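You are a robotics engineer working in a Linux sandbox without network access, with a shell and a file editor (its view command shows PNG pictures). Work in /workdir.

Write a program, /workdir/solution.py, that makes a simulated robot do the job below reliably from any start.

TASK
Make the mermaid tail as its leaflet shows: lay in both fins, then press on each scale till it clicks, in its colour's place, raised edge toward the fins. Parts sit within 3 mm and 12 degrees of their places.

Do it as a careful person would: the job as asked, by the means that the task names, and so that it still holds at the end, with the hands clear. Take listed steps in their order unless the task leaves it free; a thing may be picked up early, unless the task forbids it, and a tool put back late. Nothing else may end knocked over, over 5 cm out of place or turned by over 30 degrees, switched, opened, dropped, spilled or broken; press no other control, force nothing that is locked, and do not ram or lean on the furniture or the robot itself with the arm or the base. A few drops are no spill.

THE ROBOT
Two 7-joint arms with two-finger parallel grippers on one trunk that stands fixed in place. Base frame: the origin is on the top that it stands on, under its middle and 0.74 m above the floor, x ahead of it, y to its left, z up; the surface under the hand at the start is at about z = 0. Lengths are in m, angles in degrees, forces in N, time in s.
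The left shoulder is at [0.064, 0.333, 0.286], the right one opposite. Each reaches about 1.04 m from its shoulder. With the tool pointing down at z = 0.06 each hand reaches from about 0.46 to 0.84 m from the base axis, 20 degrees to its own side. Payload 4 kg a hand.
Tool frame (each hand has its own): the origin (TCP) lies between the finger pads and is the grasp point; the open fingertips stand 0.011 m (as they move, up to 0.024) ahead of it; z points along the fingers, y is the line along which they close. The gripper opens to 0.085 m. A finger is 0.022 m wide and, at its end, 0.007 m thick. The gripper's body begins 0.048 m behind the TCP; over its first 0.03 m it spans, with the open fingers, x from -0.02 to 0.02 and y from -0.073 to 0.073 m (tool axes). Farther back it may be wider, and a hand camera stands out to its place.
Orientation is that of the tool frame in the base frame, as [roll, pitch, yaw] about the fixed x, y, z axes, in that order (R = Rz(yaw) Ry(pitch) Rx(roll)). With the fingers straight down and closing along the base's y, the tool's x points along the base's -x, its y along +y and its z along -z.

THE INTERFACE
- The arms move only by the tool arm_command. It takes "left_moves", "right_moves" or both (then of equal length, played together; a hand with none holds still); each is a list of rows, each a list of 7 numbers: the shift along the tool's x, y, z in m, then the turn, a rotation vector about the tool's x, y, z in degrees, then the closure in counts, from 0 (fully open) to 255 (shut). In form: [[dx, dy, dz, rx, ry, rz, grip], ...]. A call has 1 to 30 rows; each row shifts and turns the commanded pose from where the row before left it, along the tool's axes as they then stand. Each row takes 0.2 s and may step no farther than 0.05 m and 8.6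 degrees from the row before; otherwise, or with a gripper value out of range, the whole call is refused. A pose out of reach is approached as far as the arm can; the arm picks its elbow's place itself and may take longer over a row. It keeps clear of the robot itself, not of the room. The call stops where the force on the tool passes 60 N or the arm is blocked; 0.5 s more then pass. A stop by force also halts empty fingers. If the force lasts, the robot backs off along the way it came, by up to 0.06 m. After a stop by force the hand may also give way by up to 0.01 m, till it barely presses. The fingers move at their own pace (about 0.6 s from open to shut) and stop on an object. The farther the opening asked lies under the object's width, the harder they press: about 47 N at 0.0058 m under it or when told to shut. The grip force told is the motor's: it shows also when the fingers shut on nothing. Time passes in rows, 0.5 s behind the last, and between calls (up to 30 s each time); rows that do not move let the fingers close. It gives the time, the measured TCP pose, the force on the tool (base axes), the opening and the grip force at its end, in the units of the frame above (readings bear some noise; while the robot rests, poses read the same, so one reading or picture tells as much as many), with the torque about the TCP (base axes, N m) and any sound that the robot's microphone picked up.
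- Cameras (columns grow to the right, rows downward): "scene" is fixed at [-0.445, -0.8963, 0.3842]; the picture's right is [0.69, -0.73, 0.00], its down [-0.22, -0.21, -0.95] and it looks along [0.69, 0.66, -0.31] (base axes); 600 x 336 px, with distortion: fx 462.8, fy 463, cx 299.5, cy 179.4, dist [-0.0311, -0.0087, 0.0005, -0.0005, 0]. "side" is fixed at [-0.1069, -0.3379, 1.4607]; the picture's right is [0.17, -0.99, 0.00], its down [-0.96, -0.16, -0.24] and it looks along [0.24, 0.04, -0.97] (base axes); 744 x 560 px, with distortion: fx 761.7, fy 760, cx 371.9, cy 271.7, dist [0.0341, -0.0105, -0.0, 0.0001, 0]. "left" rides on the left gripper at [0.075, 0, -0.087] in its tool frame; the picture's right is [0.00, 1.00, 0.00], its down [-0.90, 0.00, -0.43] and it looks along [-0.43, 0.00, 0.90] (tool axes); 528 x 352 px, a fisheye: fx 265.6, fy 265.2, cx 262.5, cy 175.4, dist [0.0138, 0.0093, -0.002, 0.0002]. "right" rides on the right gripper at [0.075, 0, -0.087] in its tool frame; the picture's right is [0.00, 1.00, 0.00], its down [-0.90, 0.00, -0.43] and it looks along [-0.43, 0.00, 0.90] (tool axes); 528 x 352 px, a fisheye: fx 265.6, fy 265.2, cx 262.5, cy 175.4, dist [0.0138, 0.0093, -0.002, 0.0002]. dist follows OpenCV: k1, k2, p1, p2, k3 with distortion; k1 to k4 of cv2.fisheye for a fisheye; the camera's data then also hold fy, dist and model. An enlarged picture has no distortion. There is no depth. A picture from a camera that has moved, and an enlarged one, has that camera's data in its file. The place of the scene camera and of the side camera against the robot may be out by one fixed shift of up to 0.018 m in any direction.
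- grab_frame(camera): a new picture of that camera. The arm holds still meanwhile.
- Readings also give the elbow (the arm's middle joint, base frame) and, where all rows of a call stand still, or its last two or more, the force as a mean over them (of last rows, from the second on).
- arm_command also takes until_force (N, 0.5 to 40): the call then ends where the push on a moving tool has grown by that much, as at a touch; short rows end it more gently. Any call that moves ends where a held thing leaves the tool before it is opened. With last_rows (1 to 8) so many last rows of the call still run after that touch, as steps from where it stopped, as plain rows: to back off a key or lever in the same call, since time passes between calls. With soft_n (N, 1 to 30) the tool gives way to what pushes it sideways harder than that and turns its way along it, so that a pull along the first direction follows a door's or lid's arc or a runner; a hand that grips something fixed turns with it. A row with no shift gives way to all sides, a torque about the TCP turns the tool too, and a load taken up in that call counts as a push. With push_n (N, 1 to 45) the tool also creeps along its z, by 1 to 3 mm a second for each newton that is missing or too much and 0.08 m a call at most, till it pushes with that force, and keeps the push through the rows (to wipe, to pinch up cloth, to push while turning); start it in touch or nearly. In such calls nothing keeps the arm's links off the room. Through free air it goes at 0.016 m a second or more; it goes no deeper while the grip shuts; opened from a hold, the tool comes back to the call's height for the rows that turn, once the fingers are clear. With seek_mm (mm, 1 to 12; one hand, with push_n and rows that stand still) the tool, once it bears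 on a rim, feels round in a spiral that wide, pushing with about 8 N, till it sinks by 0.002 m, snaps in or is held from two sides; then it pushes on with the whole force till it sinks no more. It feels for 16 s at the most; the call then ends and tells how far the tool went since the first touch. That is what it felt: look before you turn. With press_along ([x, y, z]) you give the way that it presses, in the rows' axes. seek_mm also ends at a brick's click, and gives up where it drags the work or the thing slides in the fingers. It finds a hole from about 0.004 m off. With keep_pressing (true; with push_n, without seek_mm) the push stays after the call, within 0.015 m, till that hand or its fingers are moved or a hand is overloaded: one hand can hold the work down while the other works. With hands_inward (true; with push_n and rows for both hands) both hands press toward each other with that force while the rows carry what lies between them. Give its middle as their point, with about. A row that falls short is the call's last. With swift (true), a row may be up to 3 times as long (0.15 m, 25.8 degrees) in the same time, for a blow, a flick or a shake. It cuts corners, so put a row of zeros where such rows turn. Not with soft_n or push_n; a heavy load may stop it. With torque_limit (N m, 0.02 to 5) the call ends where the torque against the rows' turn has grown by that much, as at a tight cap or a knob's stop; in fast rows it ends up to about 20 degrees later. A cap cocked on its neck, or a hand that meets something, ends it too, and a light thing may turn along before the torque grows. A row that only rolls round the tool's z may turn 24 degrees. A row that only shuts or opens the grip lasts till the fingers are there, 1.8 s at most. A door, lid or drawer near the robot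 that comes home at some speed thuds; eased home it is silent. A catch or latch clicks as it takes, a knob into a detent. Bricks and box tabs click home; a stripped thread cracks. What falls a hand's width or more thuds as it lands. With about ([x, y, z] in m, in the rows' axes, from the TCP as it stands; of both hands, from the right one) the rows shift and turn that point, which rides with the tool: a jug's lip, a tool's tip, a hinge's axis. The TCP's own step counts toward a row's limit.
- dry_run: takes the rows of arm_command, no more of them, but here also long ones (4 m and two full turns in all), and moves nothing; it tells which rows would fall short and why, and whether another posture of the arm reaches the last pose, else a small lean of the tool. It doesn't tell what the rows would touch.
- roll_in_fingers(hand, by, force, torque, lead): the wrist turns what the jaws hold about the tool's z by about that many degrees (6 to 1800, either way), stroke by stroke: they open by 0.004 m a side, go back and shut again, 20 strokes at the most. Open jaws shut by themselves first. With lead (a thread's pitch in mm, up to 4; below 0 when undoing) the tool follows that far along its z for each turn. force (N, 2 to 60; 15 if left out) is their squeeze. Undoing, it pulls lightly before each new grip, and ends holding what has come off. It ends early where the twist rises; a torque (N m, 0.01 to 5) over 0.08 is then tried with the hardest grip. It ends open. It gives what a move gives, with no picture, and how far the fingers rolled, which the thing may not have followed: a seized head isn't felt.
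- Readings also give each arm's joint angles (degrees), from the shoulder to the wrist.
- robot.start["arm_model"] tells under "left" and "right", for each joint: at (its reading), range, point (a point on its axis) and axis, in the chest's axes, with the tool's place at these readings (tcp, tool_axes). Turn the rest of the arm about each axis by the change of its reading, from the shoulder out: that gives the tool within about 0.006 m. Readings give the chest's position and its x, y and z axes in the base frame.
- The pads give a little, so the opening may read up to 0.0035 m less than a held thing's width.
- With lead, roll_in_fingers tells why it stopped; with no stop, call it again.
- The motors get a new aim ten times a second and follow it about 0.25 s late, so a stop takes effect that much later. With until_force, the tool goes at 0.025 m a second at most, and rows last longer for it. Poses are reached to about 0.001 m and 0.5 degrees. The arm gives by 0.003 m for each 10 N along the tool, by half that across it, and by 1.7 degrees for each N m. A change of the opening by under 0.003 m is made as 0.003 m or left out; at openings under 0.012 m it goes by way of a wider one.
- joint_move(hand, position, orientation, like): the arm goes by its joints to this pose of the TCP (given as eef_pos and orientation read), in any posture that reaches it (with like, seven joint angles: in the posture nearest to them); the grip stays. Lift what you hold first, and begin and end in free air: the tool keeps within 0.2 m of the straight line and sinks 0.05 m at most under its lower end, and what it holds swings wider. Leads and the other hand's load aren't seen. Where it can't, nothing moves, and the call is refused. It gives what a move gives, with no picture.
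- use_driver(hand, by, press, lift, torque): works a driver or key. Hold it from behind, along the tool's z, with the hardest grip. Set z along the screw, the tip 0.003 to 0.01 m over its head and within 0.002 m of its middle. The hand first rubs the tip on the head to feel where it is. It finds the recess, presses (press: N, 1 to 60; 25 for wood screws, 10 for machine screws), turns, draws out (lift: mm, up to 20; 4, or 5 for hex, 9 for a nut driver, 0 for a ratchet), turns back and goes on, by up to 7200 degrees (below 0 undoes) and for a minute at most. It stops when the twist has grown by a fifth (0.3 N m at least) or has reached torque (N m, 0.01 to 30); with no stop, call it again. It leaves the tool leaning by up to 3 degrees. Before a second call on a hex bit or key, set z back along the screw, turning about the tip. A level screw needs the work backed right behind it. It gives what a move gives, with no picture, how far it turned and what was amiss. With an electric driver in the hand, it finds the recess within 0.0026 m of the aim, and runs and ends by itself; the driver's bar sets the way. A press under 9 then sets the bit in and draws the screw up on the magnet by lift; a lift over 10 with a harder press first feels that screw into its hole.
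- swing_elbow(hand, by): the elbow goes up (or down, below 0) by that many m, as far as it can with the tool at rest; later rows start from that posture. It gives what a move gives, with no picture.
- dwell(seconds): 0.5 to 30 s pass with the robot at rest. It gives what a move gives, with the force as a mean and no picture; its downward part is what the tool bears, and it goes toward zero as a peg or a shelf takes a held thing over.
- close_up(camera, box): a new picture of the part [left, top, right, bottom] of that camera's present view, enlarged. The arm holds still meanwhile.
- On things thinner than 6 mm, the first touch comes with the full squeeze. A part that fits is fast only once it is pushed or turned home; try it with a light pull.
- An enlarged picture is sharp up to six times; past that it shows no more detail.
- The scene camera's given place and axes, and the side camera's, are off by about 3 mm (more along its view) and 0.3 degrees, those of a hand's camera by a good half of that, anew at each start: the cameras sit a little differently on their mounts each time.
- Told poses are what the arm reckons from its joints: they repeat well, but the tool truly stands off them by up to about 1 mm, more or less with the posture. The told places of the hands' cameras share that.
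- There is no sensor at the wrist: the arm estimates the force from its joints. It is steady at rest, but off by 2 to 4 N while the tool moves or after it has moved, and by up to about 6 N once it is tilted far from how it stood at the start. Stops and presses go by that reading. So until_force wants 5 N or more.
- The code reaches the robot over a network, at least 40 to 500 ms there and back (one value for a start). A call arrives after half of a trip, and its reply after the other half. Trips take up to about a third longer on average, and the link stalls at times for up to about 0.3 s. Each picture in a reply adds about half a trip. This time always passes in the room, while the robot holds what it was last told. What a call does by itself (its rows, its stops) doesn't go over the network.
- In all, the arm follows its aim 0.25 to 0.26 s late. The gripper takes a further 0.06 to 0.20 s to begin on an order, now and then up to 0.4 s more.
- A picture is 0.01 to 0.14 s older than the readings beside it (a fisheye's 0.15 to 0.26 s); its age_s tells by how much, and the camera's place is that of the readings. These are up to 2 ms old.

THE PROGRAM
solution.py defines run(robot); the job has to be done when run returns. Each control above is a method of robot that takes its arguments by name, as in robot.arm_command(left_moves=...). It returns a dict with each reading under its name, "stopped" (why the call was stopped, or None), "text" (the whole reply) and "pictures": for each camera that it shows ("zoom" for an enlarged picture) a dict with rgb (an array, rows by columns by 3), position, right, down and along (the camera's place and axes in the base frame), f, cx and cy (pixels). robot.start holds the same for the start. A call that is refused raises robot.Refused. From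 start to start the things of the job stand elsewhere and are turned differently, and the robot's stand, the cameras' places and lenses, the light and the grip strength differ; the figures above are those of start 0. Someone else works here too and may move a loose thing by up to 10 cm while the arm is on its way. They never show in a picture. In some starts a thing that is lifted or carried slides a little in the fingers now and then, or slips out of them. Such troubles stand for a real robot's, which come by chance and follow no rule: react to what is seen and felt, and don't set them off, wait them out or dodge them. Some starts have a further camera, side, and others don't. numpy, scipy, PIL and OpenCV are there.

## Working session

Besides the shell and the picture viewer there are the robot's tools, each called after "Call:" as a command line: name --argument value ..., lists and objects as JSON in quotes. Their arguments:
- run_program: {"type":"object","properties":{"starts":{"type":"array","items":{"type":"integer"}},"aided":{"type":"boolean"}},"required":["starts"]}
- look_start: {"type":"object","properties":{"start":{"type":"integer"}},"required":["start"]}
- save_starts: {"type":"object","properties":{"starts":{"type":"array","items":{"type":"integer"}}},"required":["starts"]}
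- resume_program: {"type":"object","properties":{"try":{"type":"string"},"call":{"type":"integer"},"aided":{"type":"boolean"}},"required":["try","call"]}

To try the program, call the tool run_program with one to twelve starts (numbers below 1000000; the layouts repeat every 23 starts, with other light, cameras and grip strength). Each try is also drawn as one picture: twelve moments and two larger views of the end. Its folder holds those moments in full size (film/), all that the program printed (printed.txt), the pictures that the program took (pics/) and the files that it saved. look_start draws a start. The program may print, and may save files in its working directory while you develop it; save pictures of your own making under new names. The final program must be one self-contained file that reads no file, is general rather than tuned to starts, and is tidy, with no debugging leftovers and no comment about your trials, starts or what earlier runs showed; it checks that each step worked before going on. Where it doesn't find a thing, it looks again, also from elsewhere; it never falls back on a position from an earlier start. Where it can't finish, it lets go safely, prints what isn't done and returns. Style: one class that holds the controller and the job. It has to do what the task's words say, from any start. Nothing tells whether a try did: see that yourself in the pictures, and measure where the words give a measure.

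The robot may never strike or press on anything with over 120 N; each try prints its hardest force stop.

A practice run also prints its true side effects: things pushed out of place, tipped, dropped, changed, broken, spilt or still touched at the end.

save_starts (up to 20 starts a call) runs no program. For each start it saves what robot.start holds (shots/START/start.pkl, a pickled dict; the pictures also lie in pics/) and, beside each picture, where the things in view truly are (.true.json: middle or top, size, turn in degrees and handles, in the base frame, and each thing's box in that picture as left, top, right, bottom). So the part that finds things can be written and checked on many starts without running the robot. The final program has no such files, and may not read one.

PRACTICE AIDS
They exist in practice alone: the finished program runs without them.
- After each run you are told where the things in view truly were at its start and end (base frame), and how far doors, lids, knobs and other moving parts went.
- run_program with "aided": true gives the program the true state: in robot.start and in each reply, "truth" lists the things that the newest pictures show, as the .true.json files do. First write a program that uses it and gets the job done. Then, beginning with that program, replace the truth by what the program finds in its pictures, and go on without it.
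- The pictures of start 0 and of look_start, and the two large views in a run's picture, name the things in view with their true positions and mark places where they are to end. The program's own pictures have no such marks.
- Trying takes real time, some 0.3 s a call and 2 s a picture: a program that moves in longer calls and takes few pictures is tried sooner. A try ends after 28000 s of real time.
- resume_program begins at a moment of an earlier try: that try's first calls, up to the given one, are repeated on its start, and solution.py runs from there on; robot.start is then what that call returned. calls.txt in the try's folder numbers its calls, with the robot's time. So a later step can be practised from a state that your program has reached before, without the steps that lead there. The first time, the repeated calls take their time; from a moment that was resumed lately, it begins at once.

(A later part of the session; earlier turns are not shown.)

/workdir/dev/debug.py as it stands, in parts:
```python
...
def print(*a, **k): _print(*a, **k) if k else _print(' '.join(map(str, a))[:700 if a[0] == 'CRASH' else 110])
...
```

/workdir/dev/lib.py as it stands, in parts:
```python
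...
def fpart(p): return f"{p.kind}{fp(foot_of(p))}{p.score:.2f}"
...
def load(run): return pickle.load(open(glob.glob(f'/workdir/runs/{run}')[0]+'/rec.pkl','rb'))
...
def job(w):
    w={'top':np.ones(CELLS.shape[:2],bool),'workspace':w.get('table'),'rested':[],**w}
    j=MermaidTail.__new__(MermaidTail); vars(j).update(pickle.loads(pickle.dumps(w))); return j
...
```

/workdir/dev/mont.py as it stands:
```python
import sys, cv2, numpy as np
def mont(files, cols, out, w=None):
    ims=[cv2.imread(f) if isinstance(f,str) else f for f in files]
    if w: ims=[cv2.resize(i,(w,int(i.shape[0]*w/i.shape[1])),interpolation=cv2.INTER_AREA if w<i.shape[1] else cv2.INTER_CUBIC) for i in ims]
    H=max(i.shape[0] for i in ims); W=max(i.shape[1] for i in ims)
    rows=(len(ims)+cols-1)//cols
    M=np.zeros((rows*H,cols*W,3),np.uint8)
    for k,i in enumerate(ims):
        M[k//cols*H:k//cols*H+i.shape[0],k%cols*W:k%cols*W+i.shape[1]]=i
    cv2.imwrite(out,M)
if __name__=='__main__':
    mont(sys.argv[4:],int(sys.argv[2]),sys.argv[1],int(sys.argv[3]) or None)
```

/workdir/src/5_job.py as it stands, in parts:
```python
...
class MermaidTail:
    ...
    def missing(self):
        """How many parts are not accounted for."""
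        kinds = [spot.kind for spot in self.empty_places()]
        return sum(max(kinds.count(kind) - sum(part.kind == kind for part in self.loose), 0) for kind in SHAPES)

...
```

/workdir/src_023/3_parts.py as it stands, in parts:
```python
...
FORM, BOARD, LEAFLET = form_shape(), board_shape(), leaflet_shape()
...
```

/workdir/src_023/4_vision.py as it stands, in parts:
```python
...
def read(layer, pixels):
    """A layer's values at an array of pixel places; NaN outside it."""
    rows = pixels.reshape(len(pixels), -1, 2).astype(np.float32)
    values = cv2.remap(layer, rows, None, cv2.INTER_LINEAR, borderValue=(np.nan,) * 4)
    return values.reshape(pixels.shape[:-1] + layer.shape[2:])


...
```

```bash
cd /workdir; cat > dev/c3.py <<'EOF'
exec(open('/workdir/dev/lib.py').read())
for r,k in [('16',16),('16',23),('17',18),('19',20),('21',21),('7',23),('8',6),('8',7)]:
    d=load('023_start'+r); n,name,w=d['worlds'][k]; j=job(w); kind=name.split()[0]
    j.laid=[s for s in FORM.places if any(s.name==x.name for x in j.laid)]
    nxt=d['worlds'][k+1][2]
    print(r,k,name,'missing',j.missing(),[fpart(p) for p in j.loose if p.kind==kind],'\n     next',[fpart(p) for p in nxt['loose'] if p.kind==kind])
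EOF
python3 dev/c3.py; awk '/== plan 5 /{f=1} /== plan 11 /{f=0} f' runs/023_start8/log.txt | grep -v " form \| hold " | cut -c1-170 | head -50
```

```text
16 16 white scale 2 of row 5 missing 0 ['white[236.7 203.4 3.3 y-134.5 t39.0]0.98', 'white[235.3 197.8 13.9 y-158.3 t52.0]0.71'] 
     next ['white[236.1 202.3 3.6 y-134.3 t39.2]0.98']
16 23 purple scale 4 of row 6 missing 0 ['purple[179.8 -469.4 0.0 y-49.4 t0.0]1.00', 'purple[179.8 -468.8 0.0 y-49.3 t0.0]1.00'] 
     next ['purple[179.4 -469.4 0.0 y-49.7 t0.0]1.00']
17 18 white scale 2 of row 5 missing 0 ['white[460.2 472.4 0.0 y111.2 t0.0]0.97', 'white[461.0 472.8 0.0 y111.4 t0.0]0.93'] 
     next ['white[459.8 472.6 0.0 y110.5 t0.0]0.97']
19 20 pink scale 2 of row 6 missing 0 ['pink[471.6 352.2 0.0 y153.4 t0.0]0.98', 'pink[334.4 572.9 0.0 y92.0 t0.0]0.98', 'pink[471.8 351.4 0.0 y152.5 t0.0]0.95', 'pink[334.3 572.5 0.0 y91.7 t0.0]1.00'] 
     next ['pink[334.3 572.7 0.0 y92.1 t0.0]0.99', 'pink[471.6 352.1 0.0 y153.6 t0.0]0.98']
21 21 pink scale 3 of row 6 missing 0 ['pink[466.0 192.0 0.0 y-130.2 t0.0]0.99', 'pink[466.1 191.7 0.0 y-129.6 t0.0]1.00'] 
     next ['pink[466.2 191.8 0.0 y-130.2 t0.0]0.98']
7 23 purple scale 4 of row 6 missing 0 ['purple[459.5 181.6 0.0 y90.3 t0.0]1.00', 'purple[459.4 181.6 0.0 y90.3 t0.0]0.99'] 
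     next ['purple[458.7 181.7 0.0 y89.8 t0.0]1.00']
8 6 purple scale 1 of row 1 missing 0 ['purple[448.9 230.8 0.0 y27.6 t0.0]0.99', 'purple[161.1 319.2 3.9 y158.2 t38.2]1.00', 'purple[298.7 -468.8 0.0 y168.8 t0.0]0.99', 'purple[438.8 -258.8 0.0 y-136.2 t0.0]0.98', 'purple[318.7 -52.7 18.2 y-89.3 t33.4]0.94'] 
     next ['purple[161.6 319.3 4.2 y157.7 t38.3]0.99', 'purple[449.9 230.7 0.0 y27.6 t0.0]0.98', 'purple[299.4 -468.4 0.0 y168.9 t0.0]0.99', 'purple[318.6 -53.2 18.5 y-89.2 t34.0]0.98', 'purple[438.8 -259.1 0.0 y-137.0 t0.0]0.98']
8 7 purple scale 1 of row 1 missing 0 ['purple[161.6 319.3 4.2 y157.7 t38.3]0.99', 'purple[449.9 230.7 0.0 y27.6 t0.0]0.98', 'purple[299.4 -468.4 0.0 y168.9 t0.0]0.99', 'purple[318.6 -53.2 18.5 y-89.2 t34.0]0.98', 'purple[438.8 -259.1 0.0 y-137.0 t0.0]0.98'] 
     next ['purple[449.7 229.9 0.0 y27.4 t0.0]0.97', 'purple[161.7 318.9 3.8 y158.4 t38.1]0.98', 'purple[299.5 -468.1 0.0 y168.9 t0.0]0.98', 'purple[317.9 -53.1 17.7 y-89.5 t33.9]0.97', 'purple[438.8 -258.1 0.0 y-137.0 t0.0]0.98']
  442  == plan 5 call 260 purple scale 1 of row 1 right purple[393.7 -384.8 12.0 y165.5 t0.0]0.97 cost 143 direct True closing 0 lean 0 slant 14 1.2s
  452  stock 25 [73, 72] [ 393.7 -384.8   23.1] 0.3s purple[393.9 -383.8 12.0 y165.5 t0.0]0.97 missing 0
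  460  pick True 0.0499
  476  lower 2.0 err [ 0.2 -0. ] F [-1.6 -1.5 -0.1]
  484  stock 26 [76, 77] [315.1 -51.5  25.1] 0.4s purple[318.7 -52.7 18.2 y-89.3 t33.4]0.94 missing 0
  484  lies [1.3 3.5 4.2] [-31.4  11.4   2.7]
  488  == plan 6 call 286 purple scale 1 of row 1 None 3.4s
  530  fixtures [78, 79, 80, 81, 82, 83, 84, 85] [313.9 -12.4 0.0 y-88.8 t0.0] leaflet [545.0 -52.3 0.0 y-4.0 t0.0] ['[307.6 -302.8 -0.0 y2.0 t0.0]', '[290.2 309.3 0.0 y2
  541  stock 27 [86, 87] [344. 464.  16.] 0.4s white[343.5 466.0 0.0 y-12.5 t0.0]1.00 missing 16
  549  stock 28 [88, 89] [324. 324.  16.] 0.5s pink[323.1 322.4 12.0 y137.3 t0.0]1.00 missing 15
  558  stock 29 [90, 91] [240. 292.  16.] 0.7s pink[240.9 290.8 12.0 y19.7 t0.0]1.00 pink[322.9 322.7 12.0 y137.3 t0.0]0.98 missing 14
  573  stock 30 [92, 93] [152. 316.  16.] 0.4s purple[161.6 319.3 4.2 y157.7 t38.3]0.99 missing 13
  588  stock 31 [94, 95] [140. 168.  16.] 0.2s white[138.8 168.1 0.0 y-4.1 t0.0]1.00 missing 12
  595  stock 32 [96, 97] [452. 232.  16.] 0.3s purple[449.9 230.7 0.0 y27.6 t0.0]0.98 missing 11
  603  stock 33 [98, 99] [456. 368.  16.] 0.8s pink[452.5 367.1 0.0 y27.7 t0.0]0.95 missing 10
  611  stock 34 [100, 101] [480.  80.  16.] 0.4s white[480.4 79.2 0.0 y59.6 t0.0]1.00 missing 9
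  626  stock 35 [102, 103] [ 216. -464.   16.] 0.6s purple[299.4 -468.4 0.0 y168.9 t0.0]0.99 pink[216.3 -464.5 0.0 y101.1 t0.0]0.99 missing 7
  634  stock 36 [104, 105] [ 220. -332.   16.] 0.2s white[220.9 -334.5 12.0 y169.3 t0.0]0.99 missing 6
  643  stock 37 [106, 107] [ 148. -252.   16.] 0.5s white[152.0 -181.0 0.0 y-6.4 t0.0]1.00 pink[145.7 -251.7 0.0 y50.4 t0.0]0.98 missing 4
  650  stock 38 [108, 109] [328. -56.  16.] 0.6s purple[318.6 -53.2 18.5 y-89.2 t34.0]0.98 missing 3
  658  stock 39 [110, 111] [ 480. -180.   16.] 0.5s purple[438.8 -259.1 0.0 y-137.0 t0.0]0.98 pink[480.0 -180.4 0.0 y-90.5 t0.0]0.97 missing 1
  666  stock 40 [112, 113] [ 484. -392.   16.] 0.3s pink[485.9 -396.1 0.0 y163.0 t0.0]0.99 missing 0
  669  == plan 7 call 397 purple scale 1 of row 1 None 3.1s
  712  fixtures [114, 115, 116, 117, 118, 119, 120, 121] [314.2 -13.2 0.0 y-88.8 t0.0] leaflet [545.0 -60.3 0.0 y-3.0 t0.0] ['[308.6 -303.9 0.0 y2.1 t0.0]', '[291.0 308.8
  723  stock 41 [122, 123] [344. 464.  16.] 0.3s white[343.7 465.7 0.0 y-12.6 t0.0]0.98 missing 16
  731  stock 42 [124, 125] [320. 324.  16.] 0.5s pink[323.6 322.3 12.0 y137.3 t0.0]0.99 pink[241.4 290.2 12.0 y19.5 t0.0]1.00 missing 14
  737  stock 43 [126, 127] [452. 232.  16.] 0.2s purple[449.7 229.9 0.0 y27.4 t0.0]0.97 missing 13
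  744  stock 44 [128, 129] [456. 368.  16.] 0.3s pink[452.4 366.4 0.0 y27.3 t0.0]0.97 missing 12
  751  stock 45 [130, 131] [480.  80.  16.] 0.3s white[480.0 78.6 0.0 y59.7 t0.0]0.97 missing 11
  764  stock 46 [132, 133] [140. 168.  16.] 0.4s white[138.5 167.6 0.0 y-4.2 t0.0]1.00 missing 10
  773  stock 47 [134, 135] [156. 316.  16.] 0.4s pink[241.4 290.4 12.0 y19.6 t0.0]1.00 purple[161.7 318.9 3.8 y158.4 t38.1]0.98 missing 9
  784  stock 48 [136, 137] [ 216. -464.   16.] 0.4s purple[299.5 -468.1 0.0 y168.9 t0.0]0.98 pink[216.3 -464.3 0.0 y101.3 t0.0]0.98 missing 7
  794  stock 49 [138, 139] [ 216. -336.   16.] 0.4s white[221.1 -333.6 12.0 y169.0 t0.0]0.99 missing 6
  803  stock 50 [140, 141] [ 148. -252.   16.] 0.4s white[152.7 -180.3 0.0 y-6.5 t0.0]0.99 pink[146.2 -251.1 0.0 y50.6 t0.0]0.98 missing 4
  811  stock 51 [142, 143] [320. -56.  16.] 0.6s purple[317.9 -53.1 17.7 y-89.5 t33.9]0.97 missing 3
  818  stock 52 [144, 145] [ 480. -180.   16.] 0.5s purple[438.8 -258.1 0.0 y-137.0 t0.0]0.98 pink[480.0 -179.6 0.0 y-90.1 t0.0]0.96 missing 1
  826  stock 53 [146, 147] [ 484. -396.   16.] 0.3s pink[485.9 -395.1 0.0 y163.3 t0.0]0.95 missing 0
  827  == plan 8 call 501 purple scale 1 of row 1 right purple[317.9 -53.1 17.7 y-89.5 t33.9]0.97 cost 627 direct False closing 0 lean 56 slant 25 1.4s
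  837  stock 54 [149, 148] [323.8 -55.   26.9] 0.6s purple[318.4 -53.2 17.0 y-89.7 t34.2]0.96 missing 0
  844  pick True 0.0499
  860  lower -0.2 err [ 0.3 -0.4] F [-2.2  0.   2.5]
  868  stock 55 [151, 152] [460.  -40.   11.1] 0.3s purple[460.2 -39.6 0.0 y-119.0 t0.0]0.99 missing 0
  868  lies [-0.4  0.   0. ] [-0. -0.  1.]
  869  == plan 9 call 525 purple scale 1 of row 1 right purple[438.8 -258.1 0.0 y-137.0 t0.0]0.98 cost 161 direct True closing 0 lean 0 slant 14 0.7s
  877  stock 56 [154, 153] [ 438.8 -258.1   11.1] 0.3s purple[438.6 -258.4 0.0 y-136.2 t0.0]0.99 missing 0
  883  pick True 0.0499
  897  lower 1.4 err [-0.  -0.1] F [-1.8  0.2  5.8]
  906  stock 57 [157, 158] [315.1 -51.6  25.1] 0.8s purple[315.0 -51.8 14.0 y-88.1 t0.0]0.98 missing 0
  906  lies [ 0.1 -0.1 -0. ] [-0.  -0.   0.7]
  914  # 556 1005.0 ['heard: snap']
```

```bash
cd /workdir && cat make.sh && wc -l src/* && cat src/5_job.py
```

```text
#!/bin/bash
cd /workdir
for f in src/[1-5]*.py; do cat $f; case $f in *5_*) ;; *) echo;; esac; done > solution.py
if [ "$1" != final ]; then cat dev/debug.py >> solution.py; [ -n "$1" ] && echo "LIMIT = $1" >> solution.py; fi
python3 -m py_compile solution.py && wc -l solution.py
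   98 src/1_poses.py
  123 src/2_robot.py
  146 src/3_parts.py
  319 src/4_vision.py
  785 src/5_job.py
 1471 total
# -------------------------------------------------------------------------------------- The job

OPEN = 0.085
ROOM = 0.01  # how much wider than a part the fingers open
LEAST_GAP = 0.0015
RELAY_COST = 400
STRAY = ("pink", "purple", "pale", "other")


class MermaidTail:
    """Drives both arms, keeps track of what lies where, and fills the form's places in turn."""

    def __init__(self, robot):
        self.robot, self.state = robot, robot.start
        chest = np.array(self.state["chest position"])
        self.arms = {hand: arm_geometry(self.state["arm_model"][hand], chest) for hand in HANDS}
        self.lens = {hand: self.state["pictures"][hand] for hand in HANDS}
        self.mount = {}
        for hand, lens in self.lens.items():
            axes = Rotation.from_matrix(np.c_[lens["right"], lens["down"], lens["along"]]).as_matrix()
            self.mount[hand] = inv(self.tool(hand)) @ pose(axes, lens["position"])
        self.aim = {hand: self.tool(hand) for hand in HANDS}
        self.opening = dict.fromkeys(HANDS, OPEN)
        self.grey, self.parked, self.clicked = {}, set(), False
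        self.form, self.boards, self.leaflet = None, [], shift(0.5)
        self.stray = np.zeros(CELLS.shape[:2], int)  # 1 + index into STRAY where something unexplained shows
        self.loose, self.laid, self.held = [], [], None
        self.mishaps, self.rested = [], []  # tool poses of failed picks, and points where parts were set aside
        self.top = np.zeros(CELLS.shape[:2], bool)
        self.workspace = None  # the outline of the area in which things were found to lie

    # ------------------------------------------------------------------------------ Moving

    def tool(self, hand):
        axes = Rotation.from_euler("xyz", self.state[hand + "_orientation"], degrees=True).as_matrix()
        return pose(axes, self.state[hand + "_eef_pos"])

    def joints(self, hand):
        return np.array(self.state[hand + "_joint angles"])

    def call(self, control, **arguments):
        """Runs a control and listens for a click. Tells whether it ran to its end."""
        self.state = control(**arguments)
        sounds = [line for line in self.state["text"].splitlines() if line.startswith("heard")]
        self.clicked |= any("snap" in line or "click" in line for line in sounds)
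        return not self.state["stopped"]

    def move(self, hand, *legs, **options):
        """Moves straight through the legs, each a pose and a row length. Tells whether it got to the end."""
        closure = round(np.clip((0.0852 - self.opening[hand]) / 0.000334, 0, 255))
        rows = []
        for goal, step in legs:
            change = inv(self.aim[hand]) @ goal
            spin = Rotation.from_matrix(change[:3, :3]).as_rotvec()
            count = int(max(length(origin(change)) / step, np.degrees(length(spin)) / 6)) + 1
            for axes in Rotation.from_rotvec(np.outer(np.arange(count) / count, spin)).as_matrix():
                rows.append(np.r_[origin(change) @ axes / count, np.degrees(spin / count)].tolist() + [closure])
            self.aim[hand] = goal
        for first in range(0, len(rows), 30):
            if not self.call(self.robot.arm_command, **{hand + "_moves": rows[first:first + 30]}, **options):
                self.aim[hand] = self.tool(hand)
                return False
        return True

    def set_opening(self, hand, width):
        if width != self.opening[hand]:
            self.opening[hand] = width
            self.move(hand, (self.aim[hand], 1))

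    def back_off(self, hand, lift=0.0):
        """Lifts the hand straight up by so much, then draws it back along the fingers."""
        start = self.aim[hand]
        return self.move(hand, (shift(z=lift) @ start, 0.005), (backed_off(start), 0.015))

    def landmarks(self, hand):
        """The tall obstacles for a hand."""
        other = HANDS[hand == "left"]
        return np.r_[POLE, placed_balls(self.leaflet, LEAFLET.solid), arm_balls(self.arms[other], self.joints(other)),
                     arm_balls(self.arms[hand], self.joints(hand))[:12]]

    def route(self, hand, goal, refused):
        """Postures that lead to the goal clear of everything and by none of the refused legs; None if there are none.

        Where the direct way is barred, the arm swings toward the front or draws in, at either end.
        """
        arm, start = self.arms[hand], self.joints(hand)
        drawn_in = postures(arm, shift(arm.shoulder[0] + 0.33, arm.shoulder[1], 0.24) @ DOWN)[0]

        def detours(joints):
            swung = joints[0] - np.clip(joints[0], -25, 25)
            return [[], [np.r_[joints[0], drawn_in[1:6], joints[6]]], [np.r_[swung, joints[1:]]],
                    [np.r_[swung, drawn_in[1:6], joints[6]]]]

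        obstacles = self.landmarks(hand)
        for stops in sorted((first + last + [goal] for first in detours(start) for last in detours(goal)), key=len):
            legs = np.array(list(zip([start] + stops, stops)))
            if any((np.abs(legs - leg).max((1, 2)) < 8).any() for leg in refused):
                continue
            tools = forward(arm, np.concatenate([np.linspace(a, b, int(np.abs(b - a).max() / 4) + 2) for a, b in legs]))[2]
            gaps, heights = clearance(tools, self.opening[hand], obstacles), tools[:, 2, 3]
            if (gaps.min() > min(0.03 if self.held else 0.02, *(0.8 * gaps[[0, -1]]))
                    and heights.min() > min(TRAVEL_HEIGHT, heights[0]) - 0.012):
                return stops
        return None

    def travel(self, hand, goal):
        """Goes by the joints to a posture, by other routes where the robot refuses. Tells whether it got there."""
        self.parked.discard(hand)
        refused = []
        while len(refused) < 4 and (stops := self.route(hand, goal, refused)):
            for joints in stops:
                T = forward(self.arms[hand], joints)[2]
                orientation = Rotation.from_matrix(T[:3, :3]).as_euler("xyz", degrees=True)
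                try:
                    arrived = self.call(self.robot.joint_move, hand=hand, position=origin(T).tolist(),
                                        orientation=orientation.tolist(), like=joints.tolist())
                except self.robot.Refused:
                    refused.append(np.array([self.joints(hand), joints]))
                    break
                self.aim[hand] = T if arrived else self.tool(hand)
                if not arrived or joints is goal:
                    return arrived
        if self.aim[hand][2, 3] < 0.18:  # the next way is more easily found from higher up
            self.move(hand, (shift(z=0.04) @ self.aim[hand], 0.02))
        return False

    def park(self, hand):
        """Takes a hand out of the way, high up and to its own side."""
        arm = self.arms[hand]
        for bearing in (65, 50, 80):
            T = shift(*arm.shoulder[:2]) @ turn("z", bearing * np.sign(arm.shoulder[1])) @ shift(0.38, 0, 0.33) @ DOWN
            if hand in self.parked or self.travel(hand, np.r_[postures(arm, T)[0, :6], self.joints(hand)[6]]):
                self.parked.add(hand)
                return

    def make_way_for(self, hand):
        self.park(HANDS[hand == "left"])

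    # ----------------------------------------------------------------------------- Looking

    def snap(self, hand, point, radius):
        """An enlarged picture of what lies within the radius of a point, with the robot masked out."""
        self.call(self.robot.dwell, seconds=0.5)
        lens, tool = self.lens[hand], self.tool(hand)
        camera = tool @ self.mount[hand]
        ahead = place(inv(camera), point)[0]
        size, half = np.array(lens["rgb"].shape[1::-1]), lens["f"] * min(np.arctan(radius / length(ahead)), 0.62)
        middle = [lens["cx"], lens["cy"]] + unit(ahead[:2]) * lens["f"] * np.radians(angle_between(ahead, UP))
        middle = np.clip(middle, half, size - half)
        picture = self.robot.close_up(camera=hand, box=np.r_[middle - half, middle + half].tolist())["pictures"]["zoom"]
        view = Record(rgb=picture["rgb"], f=picture["f"], centre=np.array([picture["cx"], picture["cy"]]), hand=hand,
                      tool=tool, camera=camera, distance=length(ahead), hidden=np.zeros(picture["rgb"].shape[:2], np.uint8))
        for corners in box_corners(hand_boxes(self.state[hand + "_width"])[:4]):
            for side in (1, -1):
                hide(view, place(tool, corners * [1, side, 1]), 3)
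        ring = place(turn("z", np.arange(0, 360, 30)), np.array([[1.0, 0, 0]]))[:, 0] @ camera[:3, :3].T
        for *centre, reach in np.r_[POLE, *(arm_balls(self.arms[h], self.joints(h))[:30 if h == hand else 48] for h in HANDS)]:
            hide(view, centre + ring * reach * 1.1)
        if hand in self.grey:
            classify(view, self.grey[hand])
        return view

    def look(self, hand, point, distance, radius, slant=25, away_from=(), across=()):
        """Takes the camera to a clear view of a point, and the picture; None if there is no such view.

        It is best `slant` off the vertical, from another side than the places in `away_from`, with the
        picture's rows square to the directions in `across`.
        """
        self.make_way_for(hand)
        arm, obstacles = self.arms[hand], self.landmarks(hand)
        around, off = every(np.arange(0, 360, 30), [0, 12, 25, 38])
        eyes = shift(*point) @ turn("z", around) @ turn("y", off) @ shift(z=distance)
        sight = place(eyes, np.outer(np.linspace(-0.9, 0, 10), distance * UP))
        free = (length(sight[:, :, None] - obstacles[:, :3]) - obstacles[:, 3]).min((1, 2))
        cost = 3 * np.abs(off - slant) + 4000 * np.maximum(0.035 - free, 0)
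        for other in away_from:
            cost += 4 * np.maximum(48 - angle_between(origin(eyes) - point, other - point), 0)
        cameras = eyes[:, None] @ turn("z", np.arange(0, 360, 30)) @ DOWN @ turn("x", -12 if radius < 0.15 else -5)
        cost = cost[:, None] + sum(70 * np.abs(cameras[..., :3, 0] @ direction) for direction in across)
        tools = cameras @ inv(self.mount[hand])
        joints = postures(arm, tools)
        cost = cost[..., None] + strain(arm, joints) + 0.15 * np.nan_to_num(np.abs(joints - self.joints(hand)).max(-1))
        refusals = 0
        for i in zip(*np.unravel_index(np.argsort(cost, None)[:min(np.isfinite(cost).sum(), 600)], cost.shape)):
            if tools[i[:2]][2, 3] > TRAVEL_HEIGHT and clearance(tools[i[:2]], OPEN, obstacles) > 0.03:
                if self.travel(hand, joints[i]):
                    return self.snap(hand, point, radius)
                refusals += 1
                if refusals > 5:
                    break
        return None

    @staticmethod
    def hand_near(point):
        return HANDS[int(point[1] < 0)]

    def survey(self, x):
        """Pictures of the whole table from above, taken along a line this far ahead."""
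        views = []
        for hand in sorted(HANDS, key=lambda name: name in self.parked):
            self.set_opening(hand, OPEN)
            spots = [np.array([x, y * np.sign(self.arms[hand].shoulder[1]), 0]) for y in (0.1, 0.32, 0.54, 0.74)]
            taken = [(self.look(hand, spot, 0.43, 1, slant=0, across=[np.array([0, 1, 0])]), spot) for spot in spots]
            taken = [(view, spot) for view, spot in taken if view]
            if not taken:
                raise RuntimeError(f"the {hand} hand cannot get above the table")
            if hand not in self.grey:
                seen = np.concatenate([read(tones(view.rgb), project(view, CELLS))[apart(CELLS, spot) < 0.25]
                                       for view, spot in taken[:2]])
                self.grey[hand] = np.median(seen[(length(seen[:, :2]) < 0.13) & (seen[:, 2] > 4.3)], 0)
                for view, _ in taken:
                    classify(view, self.grey[hand])
            views += [view for view, _ in taken]
        return views

    def find_fixtures(self, views):
        """Finds the leaflet, the table's top, the boards and the form. Tells whether the form was there."""
        leaflet = locate_leaflet(views)
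        if leaflet is not None:
            self.leaflet = leaflet
            for view in views:
                hide(view, place(leaflet, LEAFLET.hull), 5)
        self.top |= table_top(views)
        wood, self.boards = from_above(views, "wood") * self.top, []
        while (board := locate(BOARD, "wood", views, wood, range(0, 90, 4))) is not None:
            self.boards.append(board)
            wood[apart(CELLS, origin(board)) < 0.12] = 0
        return self.find_form(views)

    def find_form(self, views):
        teal = from_above(views, "teal")
        if self.laid:
            teal += sum(from_above(views, colour) for colour in STRAY[:3])
        form = locate(FORM, "teal", views, teal, range(0, 360, 4))
        if form is not None:
            self.form = form
        return form is not None

    def calibrate_cameras(self):
        """Finds each hand camera's true mount from four views of the form."""
        for hand in sorted(HANDS, key=lambda name: name in self.parked):
            for _ in range(3):
                views = []
                for distance in (0.33, 0.26, 0.33, 0.26):
                    view = self.look(hand, origin(self.form), distance, 0.2, away_from=[origin(v.camera) for v in views],
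                                     across=[v.camera[:3, 0] for v in views[-1:]])
                    views += [view] if view else []
                if len(views) > 1 and (result := calibrate(views, self.form, self.mount[hand])):
                    self.form, self.mount[hand] = result
                    break
                self.find_form(views[-2:] or self.survey(0.33))

    def goal(self, spot):
        """The pose of a part that is in its place."""
        return self.form @ spot.foot @ SHAPES[spot.kind].rest

    def laid_parts(self):
        return [Record(kind=spot.kind, pose=self.goal(spot)) for spot in self.laid]

    def chart(self, views, centre, radius):
        """Notes the coloured patches within the radius that no known part explains."""
        for view in views:
            hide(view, place(self.leaflet, LEAFLET.hull), 5)
            for part in self.loose + self.laid_parts():
                for colour in {COLOURS[part.kind], "pale"}:
                    paint(view, view.likely[colour], hull_points(SHAPES[part.kind], part.pose), 0, int(0.004 * view.f / view.distance))
        likely = np.array([np.full(self.stray.shape, 0.45)] + [from_above(views, colour) for colour in STRAY])
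< truncated lines 280-508 >
...    if plan := self.plan([other], dict.fromkeys(HANDS, any_grasp), False):
                return plan
        return None

    # ---------------------------------------------------------------------------- Handling

    def holding(self):
        """Whether the fingers still hold the part."""
        if self.held and self.state[self.held.hand + "_width"] < self.held.width - 0.007:
            self.held = None
        return self.held is not None

    def pick(self, plan):
        """Looks at the part once more from above and takes it. Tells whether it is in the fingers."""
        hand, part = plan.hand, plan.part
        centre = origin(part.pose)
        self.make_way_for(hand)
        self.set_opening(hand, plan.width + ROOM)
        above = backed_off(part.pose @ plan.grasp)
        first = self.look(hand, centre, 0.25, 0.1, away_from=[origin(above @ self.mount[hand])])
        if not first or not self.travel(hand, plan.joints):
            self.mishaps.append(above)
            return False
        self.take_stock([self.snap(hand, centre, 0.085), first], centre, 0.06)
        part = next((other for other in self.loose if same_place(other, part)), None)
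        if part is None:
            self.mishaps.append(plan.part.pose @ plan.grasp)
            if self.missing():
                self.search_near(hand, centre)
            return False
        tool = part.pose @ plan.grasp
        if (angle_between(tool[:3, 0], above[:3, 0]) > 10 or angle_between(tool[:3, 2], above[:3, 2]) > 10
                or self.gap(tool, plan.width, self.obstacles(hand, centre, part)) < LEAST_GAP - 0.001):
            return False
        self.move(hand, (tool @ shift(z=-0.025), 0.02))
        self.move(hand, (tool, 0.002), until_force=8)
        if length(origin(self.tool(hand)) - origin(tool)) < 0.003:
            self.set_opening(hand, plan.width - 0.012)
            if abs(self.state[hand + "_width"] - plan.width) < 0.003:
                plan.grasp = plan.first_grasp = plan.grasp @ shift(z=(inv(tool) @ self.tool(hand))[2, 3])
                self.held, plan.part = plan, part
                self.forget(part)
                self.back_off(hand, 0.012)
                return True
            self.set_opening(hand, plan.width + ROOM)
        self.mishaps.append(tool)
        self.back_off(hand)
        self.check_on(hand, centre)
        return False

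    def measure_hold(self):
        """Corrects the grasp to how the part really sits in the fingers, if that can be made out."""
        held, kind = self.held, self.held.part.kind
        expected = self.tool(held.hand) @ inv(held.grasp)
        facing = unit(origin(held.grasp @ self.mount[held.hand]))[2]
        if abs(facing) < 0.35:  # the camera sees it edge on
            return
        view = self.snap(held.hand, origin(expected), length(SHAPES[kind].outline).max() + 0.012)
        if kind == "white":  # in the hand's shadow, white looks like the table
            view.likely["pale"] = np.maximum(view.likely["pale"], view.likely["white"] + 0.7 * view.likely["table"])
        # A part turns about the closing line; the pads mostly square up a fin's sides and a scale's straight end.
        lengthwise = abs(held.grasp[0, 1]) > 0.99
        tight = [1e-6, 0.1, 0.03] if kind == "fin" else [0.1, 1e-6, 1e-6] if lengthwise else [0.05, 0.1, 0.05]
        slack = np.maximum(tight, [0.02, 0.02, 0.1])
        x, z, lean = every([0, -0.006, 0.006], [0, 0.004], [0, -20, 20, -40, 40])
        slid = shift(x, 0, z + fingertip(held.width)) @ turn("y", lean) @ shift(z=-fingertip(held.width))
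        starts, reaches = view.tool @ slid @ inv(held.grasp), [0.004, 0.003, 0.002, 0.001, 0.001]
        for poses, wider, turns, enough in ((starts[:1], [], tight, 0.85), (starts[:1], [], slack, 0.75),
                                            (starts, [0.006], slack, 0.65)):
            poses, scores = judge(kind, poses, [view], wider + reaches, [0.003, 0.003, 0.003, *turns])
            if scores[0] > enough:
                # One picture tells the distance poorly, so only a clear drop is believed.
                normal, ray = expected[:3, 2] * np.sign(facing), origin(view.camera) - origin(poses[0])
                rise = (origin(poses[0]) - origin(expected)) @ normal
                doubt = rise if rise > -0.004 else -0.001
                held.grasp = inv(shift(*(-ray * doubt / (ray @ normal))) @ poses[0]) @ view.tool
                return

    def follow_form(self, view, reaches=(0.003, 0.002, 0.0015), spread=0.0005):
        """Refines the form's pose in a view. Tells whether the view showed it where it was thought to be."""
        view = Record(**{**vars(view), "hidden": view.hidden.copy()})
        held = [Record(kind=self.held.part.kind, pose=view.tool @ inv(self.held.grasp))] if self.held else []
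        for part in self.laid_parts() + self.loose + held:
            hide(view, hull_points(SHAPES[part.kind], part.pose), 3)
        result = fit(FORM, self.form[None], [view], "teal", reaches, [spread, spread, 1e-5, 1e-5, 1e-5, 8 * spread])
        if result.support[0] > 0.6:
            self.form = result.poses[0]
        return result.support[0] > 0.6

    def refind_form(self, hand):
        """Finds the form anew in a picture of all of it."""
        if view := self.look(hand, origin(self.form), 0.42, 1, slant=0):
            self.find_form([view])
            self.follow_form(view, (0.008, 0.005, 0.003, 0.003), 0.005)

    def hover(self, goal):
        """Carries the part above a pose. Tells whether it is there and still held."""
        held = self.held
        cost, joints = approaches(self.arms[held.hand], (goal @ held.grasp)[None])
        arrived = np.isfinite(cost[0]) and self.travel(held.hand, joints[0])
        self.call(self.robot.dwell, seconds=0.5)
        return self.holding() and arrived

    def lower(self, goal):
        """Brings the part straight down to a pose. Gives how far above it the part stopped."""
        hand = self.held.hand
        tool = goal @ self.held.grasp
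        if self.aim[hand][2, 3] > tool[2, 3] + 0.02:
            self.move(hand, (shift(z=0.018) @ tool, 0.015), (shift(z=0.009) @ tool, 0.004), until_force=8)
        else:
            self.move(hand, (shift(z=0.004) @ self.aim[hand], 0.004), (shift(z=0.009) @ tool, 0.004))
        if self.holding():
            self.move(hand, (shift(z=-0.001) @ tool, 0.001), until_force=7)
        return self.tool(hand)[2, 3] - tool[2, 3]

    def seat(self, goal):
        """Lowers the part at the goal, then at spots around it, until it sinks in. Tells whether it did."""
        held, shape = self.held, SHAPES[self.held.part.kind]
        around = place(turn("z", [90, 270, 0, 180, 45, 225, 135, 315]), np.array([[0.0017, 0, 0]]))[:, 0]
        for offset in [np.zeros(3), *(around @ self.form[:3, :3].T)]:
            for tolerance in (0.0012, 0.002):
                height = self.lower(shift(*offset[:2]) @ goal)
                if not self.holding() or height > shape.perched + 0.003:
                    return False
                if height < shape.seated + tolerance:
                    return True
                if height > shape.perched - 0.0008:
                    break
                offset = origin(self.tool(held.hand)) - origin(goal @ held.grasp)  # the way in has guided it there
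        return False

    def let_go(self, goal):
        """Opens the fingers, draws back and looks how the part lies."""
        held, self.held = self.held, None
        self.set_opening(held.hand, held.width + ROOM)
        self.back_off(held.hand)
        self.loose.append(Record(kind=held.part.kind, pose=goal, score=0))
        on_form = self.on_form(origin(goal))
        view = self.snap(held.hand, origin(goal), 1 if on_form else 0.1)
        if on_form and not self.follow_form(view):
            self.refind_form(held.hand)
        self.check_on(held.hand, origin(goal), 0.04 if on_form else 0.065, view)

    def put_in(self, spot):
        """Sets the held part into its place. Tells whether it was left there."""
        held = self.held
        self.clicked = False
        for attempt in range(3):
            if attempt:
                self.refind_form(held.hand)
            if not self.hover(self.goal(spot)):
                return False
            if not self.follow_form(self.snap(held.hand, origin(self.goal(spot)), 1)):
                continue
            self.measure_hold()
            goal = self.goal(spot)
            tool = goal @ held.grasp
            if (angle_between(tool[:3, 2], self.tool(held.hand)[:3, 2]) > 15
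                    or self.gap(tool, held.width, self.obstacles(held.hand, origin(goal))) < -0.001):
                return False
            if self.seat(goal):
                self.let_go(goal)
                return True
            self.back_off(held.hand, 0.01)
            if not self.holding():
                break
        return False

    def set_aside(self):
        """Stands the held part on a free spot of the table, or else back where it was. Tells whether it was left there."""
        held = self.held
        rests = self.resting_places(SHAPES[held.part.kind], held.placing)
        for attempt in range(5):
            if attempt < 4 and (rest := self.choose_rest(held.hand, held.grasp, held.width, rests, held.part)):
                goal = rest.pose
            else:
                goal, held.grasp = held.part.pose, held.first_grasp
            if self.hover(goal):
                self.measure_hold()
                self.lower(goal)
                if self.holding():
                    self.rested.append(origin(goal))
                    self.let_go(goal)
                    return True
                self.back_off(held.hand)
            if not self.holding():
                return False
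            rests.cost[apart(origin(rests.spots), origin(goal)) < 0.01] = np.inf
        raise RuntimeError("there is no place to put a part down")

    def press(self, spot):
        """Presses a scale that sits on its peg with the shut fingertips. Tells whether it clicked."""
        closing, lean = every([0, 90, 180, 270], [0, -12, 12, -25, 25])
        top = self.form @ spot.foot @ pose(SCALE.rest[:3, :3], 0.017 * UP)
        tools = top @ turn("z", closing - 90) @ DOWN @ turn("y", lean) @ shift(0.011 * np.sign(lean), 0, -fingertip(0))
        options = []
        for hand in HANDS:
            cost, joints = approaches(self.arms[hand], tools)
            cost = cost + 8 * np.abs(lean) + 10 * (closing % 180 > 0) + 25 * (hand in self.parked)
            obstacles = self.obstacles(hand, origin(top), self.part_in(spot))
            options += [(cost[i] + 0.05 * np.abs(joints[i] - self.joints(hand)).max(), hand, tools[i], joints[i])
                        for i in np.flatnonzero(np.isfinite(cost)) if clearance(tools[i], 0, obstacles) > 0.001]
        for _, hand, tool, joints in sorted(options, key=lambda option: option[0])[:4]:
            self.make_way_for(hand)
            if self.travel(hand, joints):
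                self.set_opening(hand, 0)
                self.move(hand, (shift(z=0.008) @ tool, 0.02))
                idle = self.state[hand + "_ft_force"][2]
                for _ in range(12):
                    force = self.state[hand + "_ft_force"][2] - idle
                    if self.clicked or force > 51 or not self.move(hand, (shift(z=-np.clip((53 - force) / 4000, 0.001, 0.006)) @ self.aim[hand], 0.002)):
                        break
                self.move(hand, (shift(z=0.012) @ tool, 0.006), (backed_off(tool), 0.02))
                return self.clicked
        return False

    # ---------------------------------------------------------------------------- The work

    def part_in(self, spot):
        """The loose part that lies properly in a place, if any."""
        for part in self.loose:
            off = inv(self.form @ spot.foot) @ foot_of(part)
            if (part.kind == spot.kind and length(off[:2, 3]) < 0.0025 and abs(heading(off)) < 8
                    and off[2, 3] < (0.003 if spot.kind == "fin" else 0.0045)
                    and angle_between(off[:3, 2], UP) < (4 if spot.kind == "fin" else 9)):
                return part
        return None

    def fill(self, spot):
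        """Works on one place until its part is in."""
        searches, presses = iter((0.28, 0.4, 0.33)), 0
        for _ in range(25):
            if presses < 2 and (part := self.part_in(spot)):
                if spot.kind == "fin" or self.clicked or self.press(spot):
                    self.forget(part)
                    self.laid.append(spot)
                    self.clicked = False
                    return
                presses += 1
                self.check_on(self.hand_near(origin(part.pose)), origin(part.pose))
                continue
            presses = 0
            if plan := self.next_move(spot):
                if self.pick(plan) and not (plan.direct and self.holding() and self.put_in(spot)):
                    if not (self.holding() and self.set_aside()):
                        self.search_near(plan.hand, origin(self.tool(plan.hand)))
            elif x := next(searches, None):
                self.search_everywhere(x)
                self.explore()
            else:
                break
        raise RuntimeError(f"the {spot.name} could not be put in")

    def check_fins(self):
        """The fins only lie in their rings: looks at each again, and lays it anew if it has left its place."""
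        for spot in FORM.places[:2]:
            goal = self.goal(spot)
            self.laid = [done for done in self.laid if done is not spot]
            self.loose.append(Record(kind=spot.kind, pose=goal, score=0))
            self.check_on(self.hand_near(origin(goal)), origin(goal), 0.04)
            self.fill(spot)

    def work(self):
        if not any(self.search_everywhere(x) for x in (0.33, 0.27, 0.4)):
            raise RuntimeError("the form is not in sight")
        self.calibrate_cameras()
        self.explore()
        things = [placed_balls(self.form, FORM.solid), *(placed_balls(board, BOARD.solid) for board in self.boards), *map(solid_of, self.loose)]
        self.workspace = cv2.convexHull(np.concatenate(things)[:, :2].astype(np.float32))
        for spots in (FORM.places[:2], FORM.places[2:]):
            for spot in spots:
                self.fill(spot)
            self.check_fins()

    def run(self):
        try:
            self.work()
        except (RuntimeError, self.robot.Refused) as reason:
            print(f"Stopped: {reason}. Not done:", ", ".join(spot.name for spot in self.empty_places()))
        if self.holding():
            hand = self.held.hand
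            self.move(hand, (shift(z=-self.aim[hand][2, 3]) @ self.aim[hand], 0.005), until_force=7)
            self.set_opening(hand, self.held.width + ROOM)
            self.back_off(hand)
        for hand in HANDS:
            self.park(hand)


def run(robot):
    MermaidTail(robot).run()
```

```bash
cd /workdir && sed -n 272,400p src/5_job.py
```

```text
        """Brings the list of loose parts up to date within the radius."""
        for view in views:
            hide(view, place(self.leaflet, LEAFLET.hull), 3)
        near = [part for part in self.loose if apart(origin(part.pose), centre) < radius + 0.02]
        found = find_parts(views, centre, radius, near, self.laid_parts())
        for part in near:
            colour = shows(views, COLOURS[part.kind], place(part.pose, inner_points(SHAPES[part.kind]))[None])
            in_sight = np.isfinite(colour).mean()
            if (in_sight > (0.4 if mean_seen(colour, None) < 0.3 else 0.9) or apart(origin(part.pose), centre) < 0.03
                    or any(apart(origin(part.pose), origin(new.pose)) < 0.018 and new.kind == part.kind for new in found)):
                self.forget(part)
        for part in found:
            self.loose.append(self.settled(part))
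            for point in solid_of(part)[::8]:
                self.stray[apart(CELLS, point) < 0.012] = 0
        self.chart(views, centre, radius + 0.03)

    def forget(self, part):
        self.loose = [other for other in self.loose if other is not part]

    def on_form(self, point):
        return apart(placed_balls(self.form, FORM.solid), point).min() < 0.004

    def settled(self, part):
        """The part, set exactly level and down if it is seen to stand on the table, a board or the form."""
        rest, wobble = (SHAPES[part.kind].rest, 4.5) if part.pose[2, 2] > 0 else (SCALE.overturned, 7)
        foot = part.pose @ inv(rest)
        on_board = any(apart(placed_balls(board, BOARD.solid), origin(foot)).min() < 0.004 for board in self.boards)
        height = FORM.top if self.on_form(origin(foot)) else BOARD.top if on_board else 0
        if abs(foot[2, 3] - height) < 0.003 and angle_between(foot[:3, 2], UP) < wobble:
            part.pose = shift(*origin(part.pose)[:2], height) @ turn("z", heading(foot)) @ rest
        return part

    def inspect(self, hand, point, radius=0.07, first=None):
        """Takes stock around a point from two sides; a view at hand serves as the first if it is steep enough."""
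        if first is None or angle_between(origin(first.camera) - point, UP) > 55:
            first = self.look(hand, point, 0.25, radius + 0.035)
        second = first and self.look(hand, point, 0.25, radius + 0.035, away_from=[origin(first.camera)])
        if second:
            self.take_stock([first, second], point, radius)

    def empty_places(self):
        return [spot for spot in FORM.places if not any(spot is done for done in self.laid)]

    def missing(self):
        """How many parts are not accounted for."""
        kinds = [spot.kind for spot in self.empty_places()]
        return sum(max(kinds.count(kind) - sum(part.kind == kind for part in self.loose), 0) for kind in SHAPES)

    def explore(self):
        """Inspects the unexplained patches: all plain ones, and faint ones while parts are missing."""
        visited = np.zeros(self.stray.shape, bool)
        for least in (0.75, 0.35):
            for hand in sorted(HANDS, key=lambda name: name in self.parked):
                side = CELLS[..., 1] * self.arms[hand].shoulder[1] >= 0
                while least > 0.5 or self.missing():
                    cover = cv2.GaussianBlur(np.isin(self.stray, (1, 2, 3)).astype(np.float32), (0, 0), 2) * (side & ~visited)
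                    peaks = (cover > least) & (cover == ndimage.maximum_filter(cover, 9))
                    if not peaks.any():
                        break
                    point = CELLS[peaks][apart(CELLS[peaks], origin(self.tool(hand))).argmin()] + 0.003 * UP
                    self.set_opening(hand, OPEN)
                    self.inspect(hand, point)
                    visited |= apart(CELLS, point) < 0.03

    def search_near(self, hand, point):
        """Looks for a part that is no longer where it was."""
        self.set_opening(hand, OPEN)
        point = point * [1, 1, 0]
        view = self.look(hand, point, 0.38, 1, slant=0)
        other = view and self.look(hand, point, 0.38, 1, slant=12, across=[view.camera[:3, 0]])
        if other:
            self.chart([view, other], point, 0.25)
            self.explore()

    def check_on(self, hand, point, radius=0.07, first=None):
        """Inspects the parts around a point, and searches farther if one has gone from there."""
        missing = self.missing()
        self.inspect(hand, point, radius, first)
        if self.missing() > missing:
            self.search_near(hand, point)

    def search_everywhere(self, x):
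        views = self.survey(x)
        if not self.find_fixtures(views):
            return False
        self.loose = []
        self.chart(views, np.zeros(3), 2)
        return True

    # ---------------------------------------------------------------------------- Planning

    def clutter(self, without=None):
        """Everything low on the table, as balls."""
        parts = [solid_of(part) for part in self.loose + self.laid_parts() if part is not without]
        patches = ndimage.binary_opening(self.stray > 0, np.ones((3, 3)))
        heights = np.where(self.stray[patches] == len(STRAY), 0.035, 0.02)
        return np.concatenate([placed_balls(self.form, FORM.solid), balls(np.c_[CELLS[patches][:, :2], heights], CELL),
                               *(placed_balls(board, BOARD.solid) for board in self.boards), *parts])

    def obstacles(self, hand, point, without=None):
        """What a hand that comes down at a point may meet; the other arm will have left its foot only."""
        low = self.clutter(without)
        feet = [arm_balls(self.arms[name], self.joints(name))[:12] for name in HANDS]
        tall = np.concatenate([POLE, placed_balls(self.leaflet, LEAFLET.solid), *feet]) + [0, 0, 0, 0.003]
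        return np.r_[low[apart(low, point) < 0.06], low[apart(low, point) < 0.15][::7], tall[apart(tall, point) < 0.35]]

    @staticmethod
    def gap(tool, width, obstacles):
        """The least gap to the obstacles while the hand comes down, grips a part of this width and leaves."""
        gap = clearance(tool, width + ROOM, obstacles)
        if gap > 0:
            way = np.array([shift(z=0.015) @ tool, tool @ shift(z=-0.03), backed_off(tool)])
            gap = min(gap, clearance(tool, width, obstacles), *clearance(way, width + ROOM, obstacles))
        return gap

    def tightness(self, tool, width, obstacles):
        gap = self.gap(tool, width, obstacles)
        return 25000 * max(0.005 - gap, 0) if gap > LEAST_GAP else np.inf

    def placing_costs(self, spot, without=None):
        """For each hand, the cost of putting a part into its place with each grasp."""
        grasps, goal = SHAPES[spot.kind].grasps, self.goal(spot)
        tools, costs = goal @ grasps.tools, {}
        for hand in HANDS:
            obstacles = self.obstacles(hand, origin(goal), without)
            costs[hand] = np.where(grasps.direct, approaches(self.arms[hand], tools)[0], np.inf)
            for i in np.flatnonzero(np.isfinite(costs[hand])):
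                costs[hand][i] += self.tightness(tools[i], grasps.width[i], obstacles)
```

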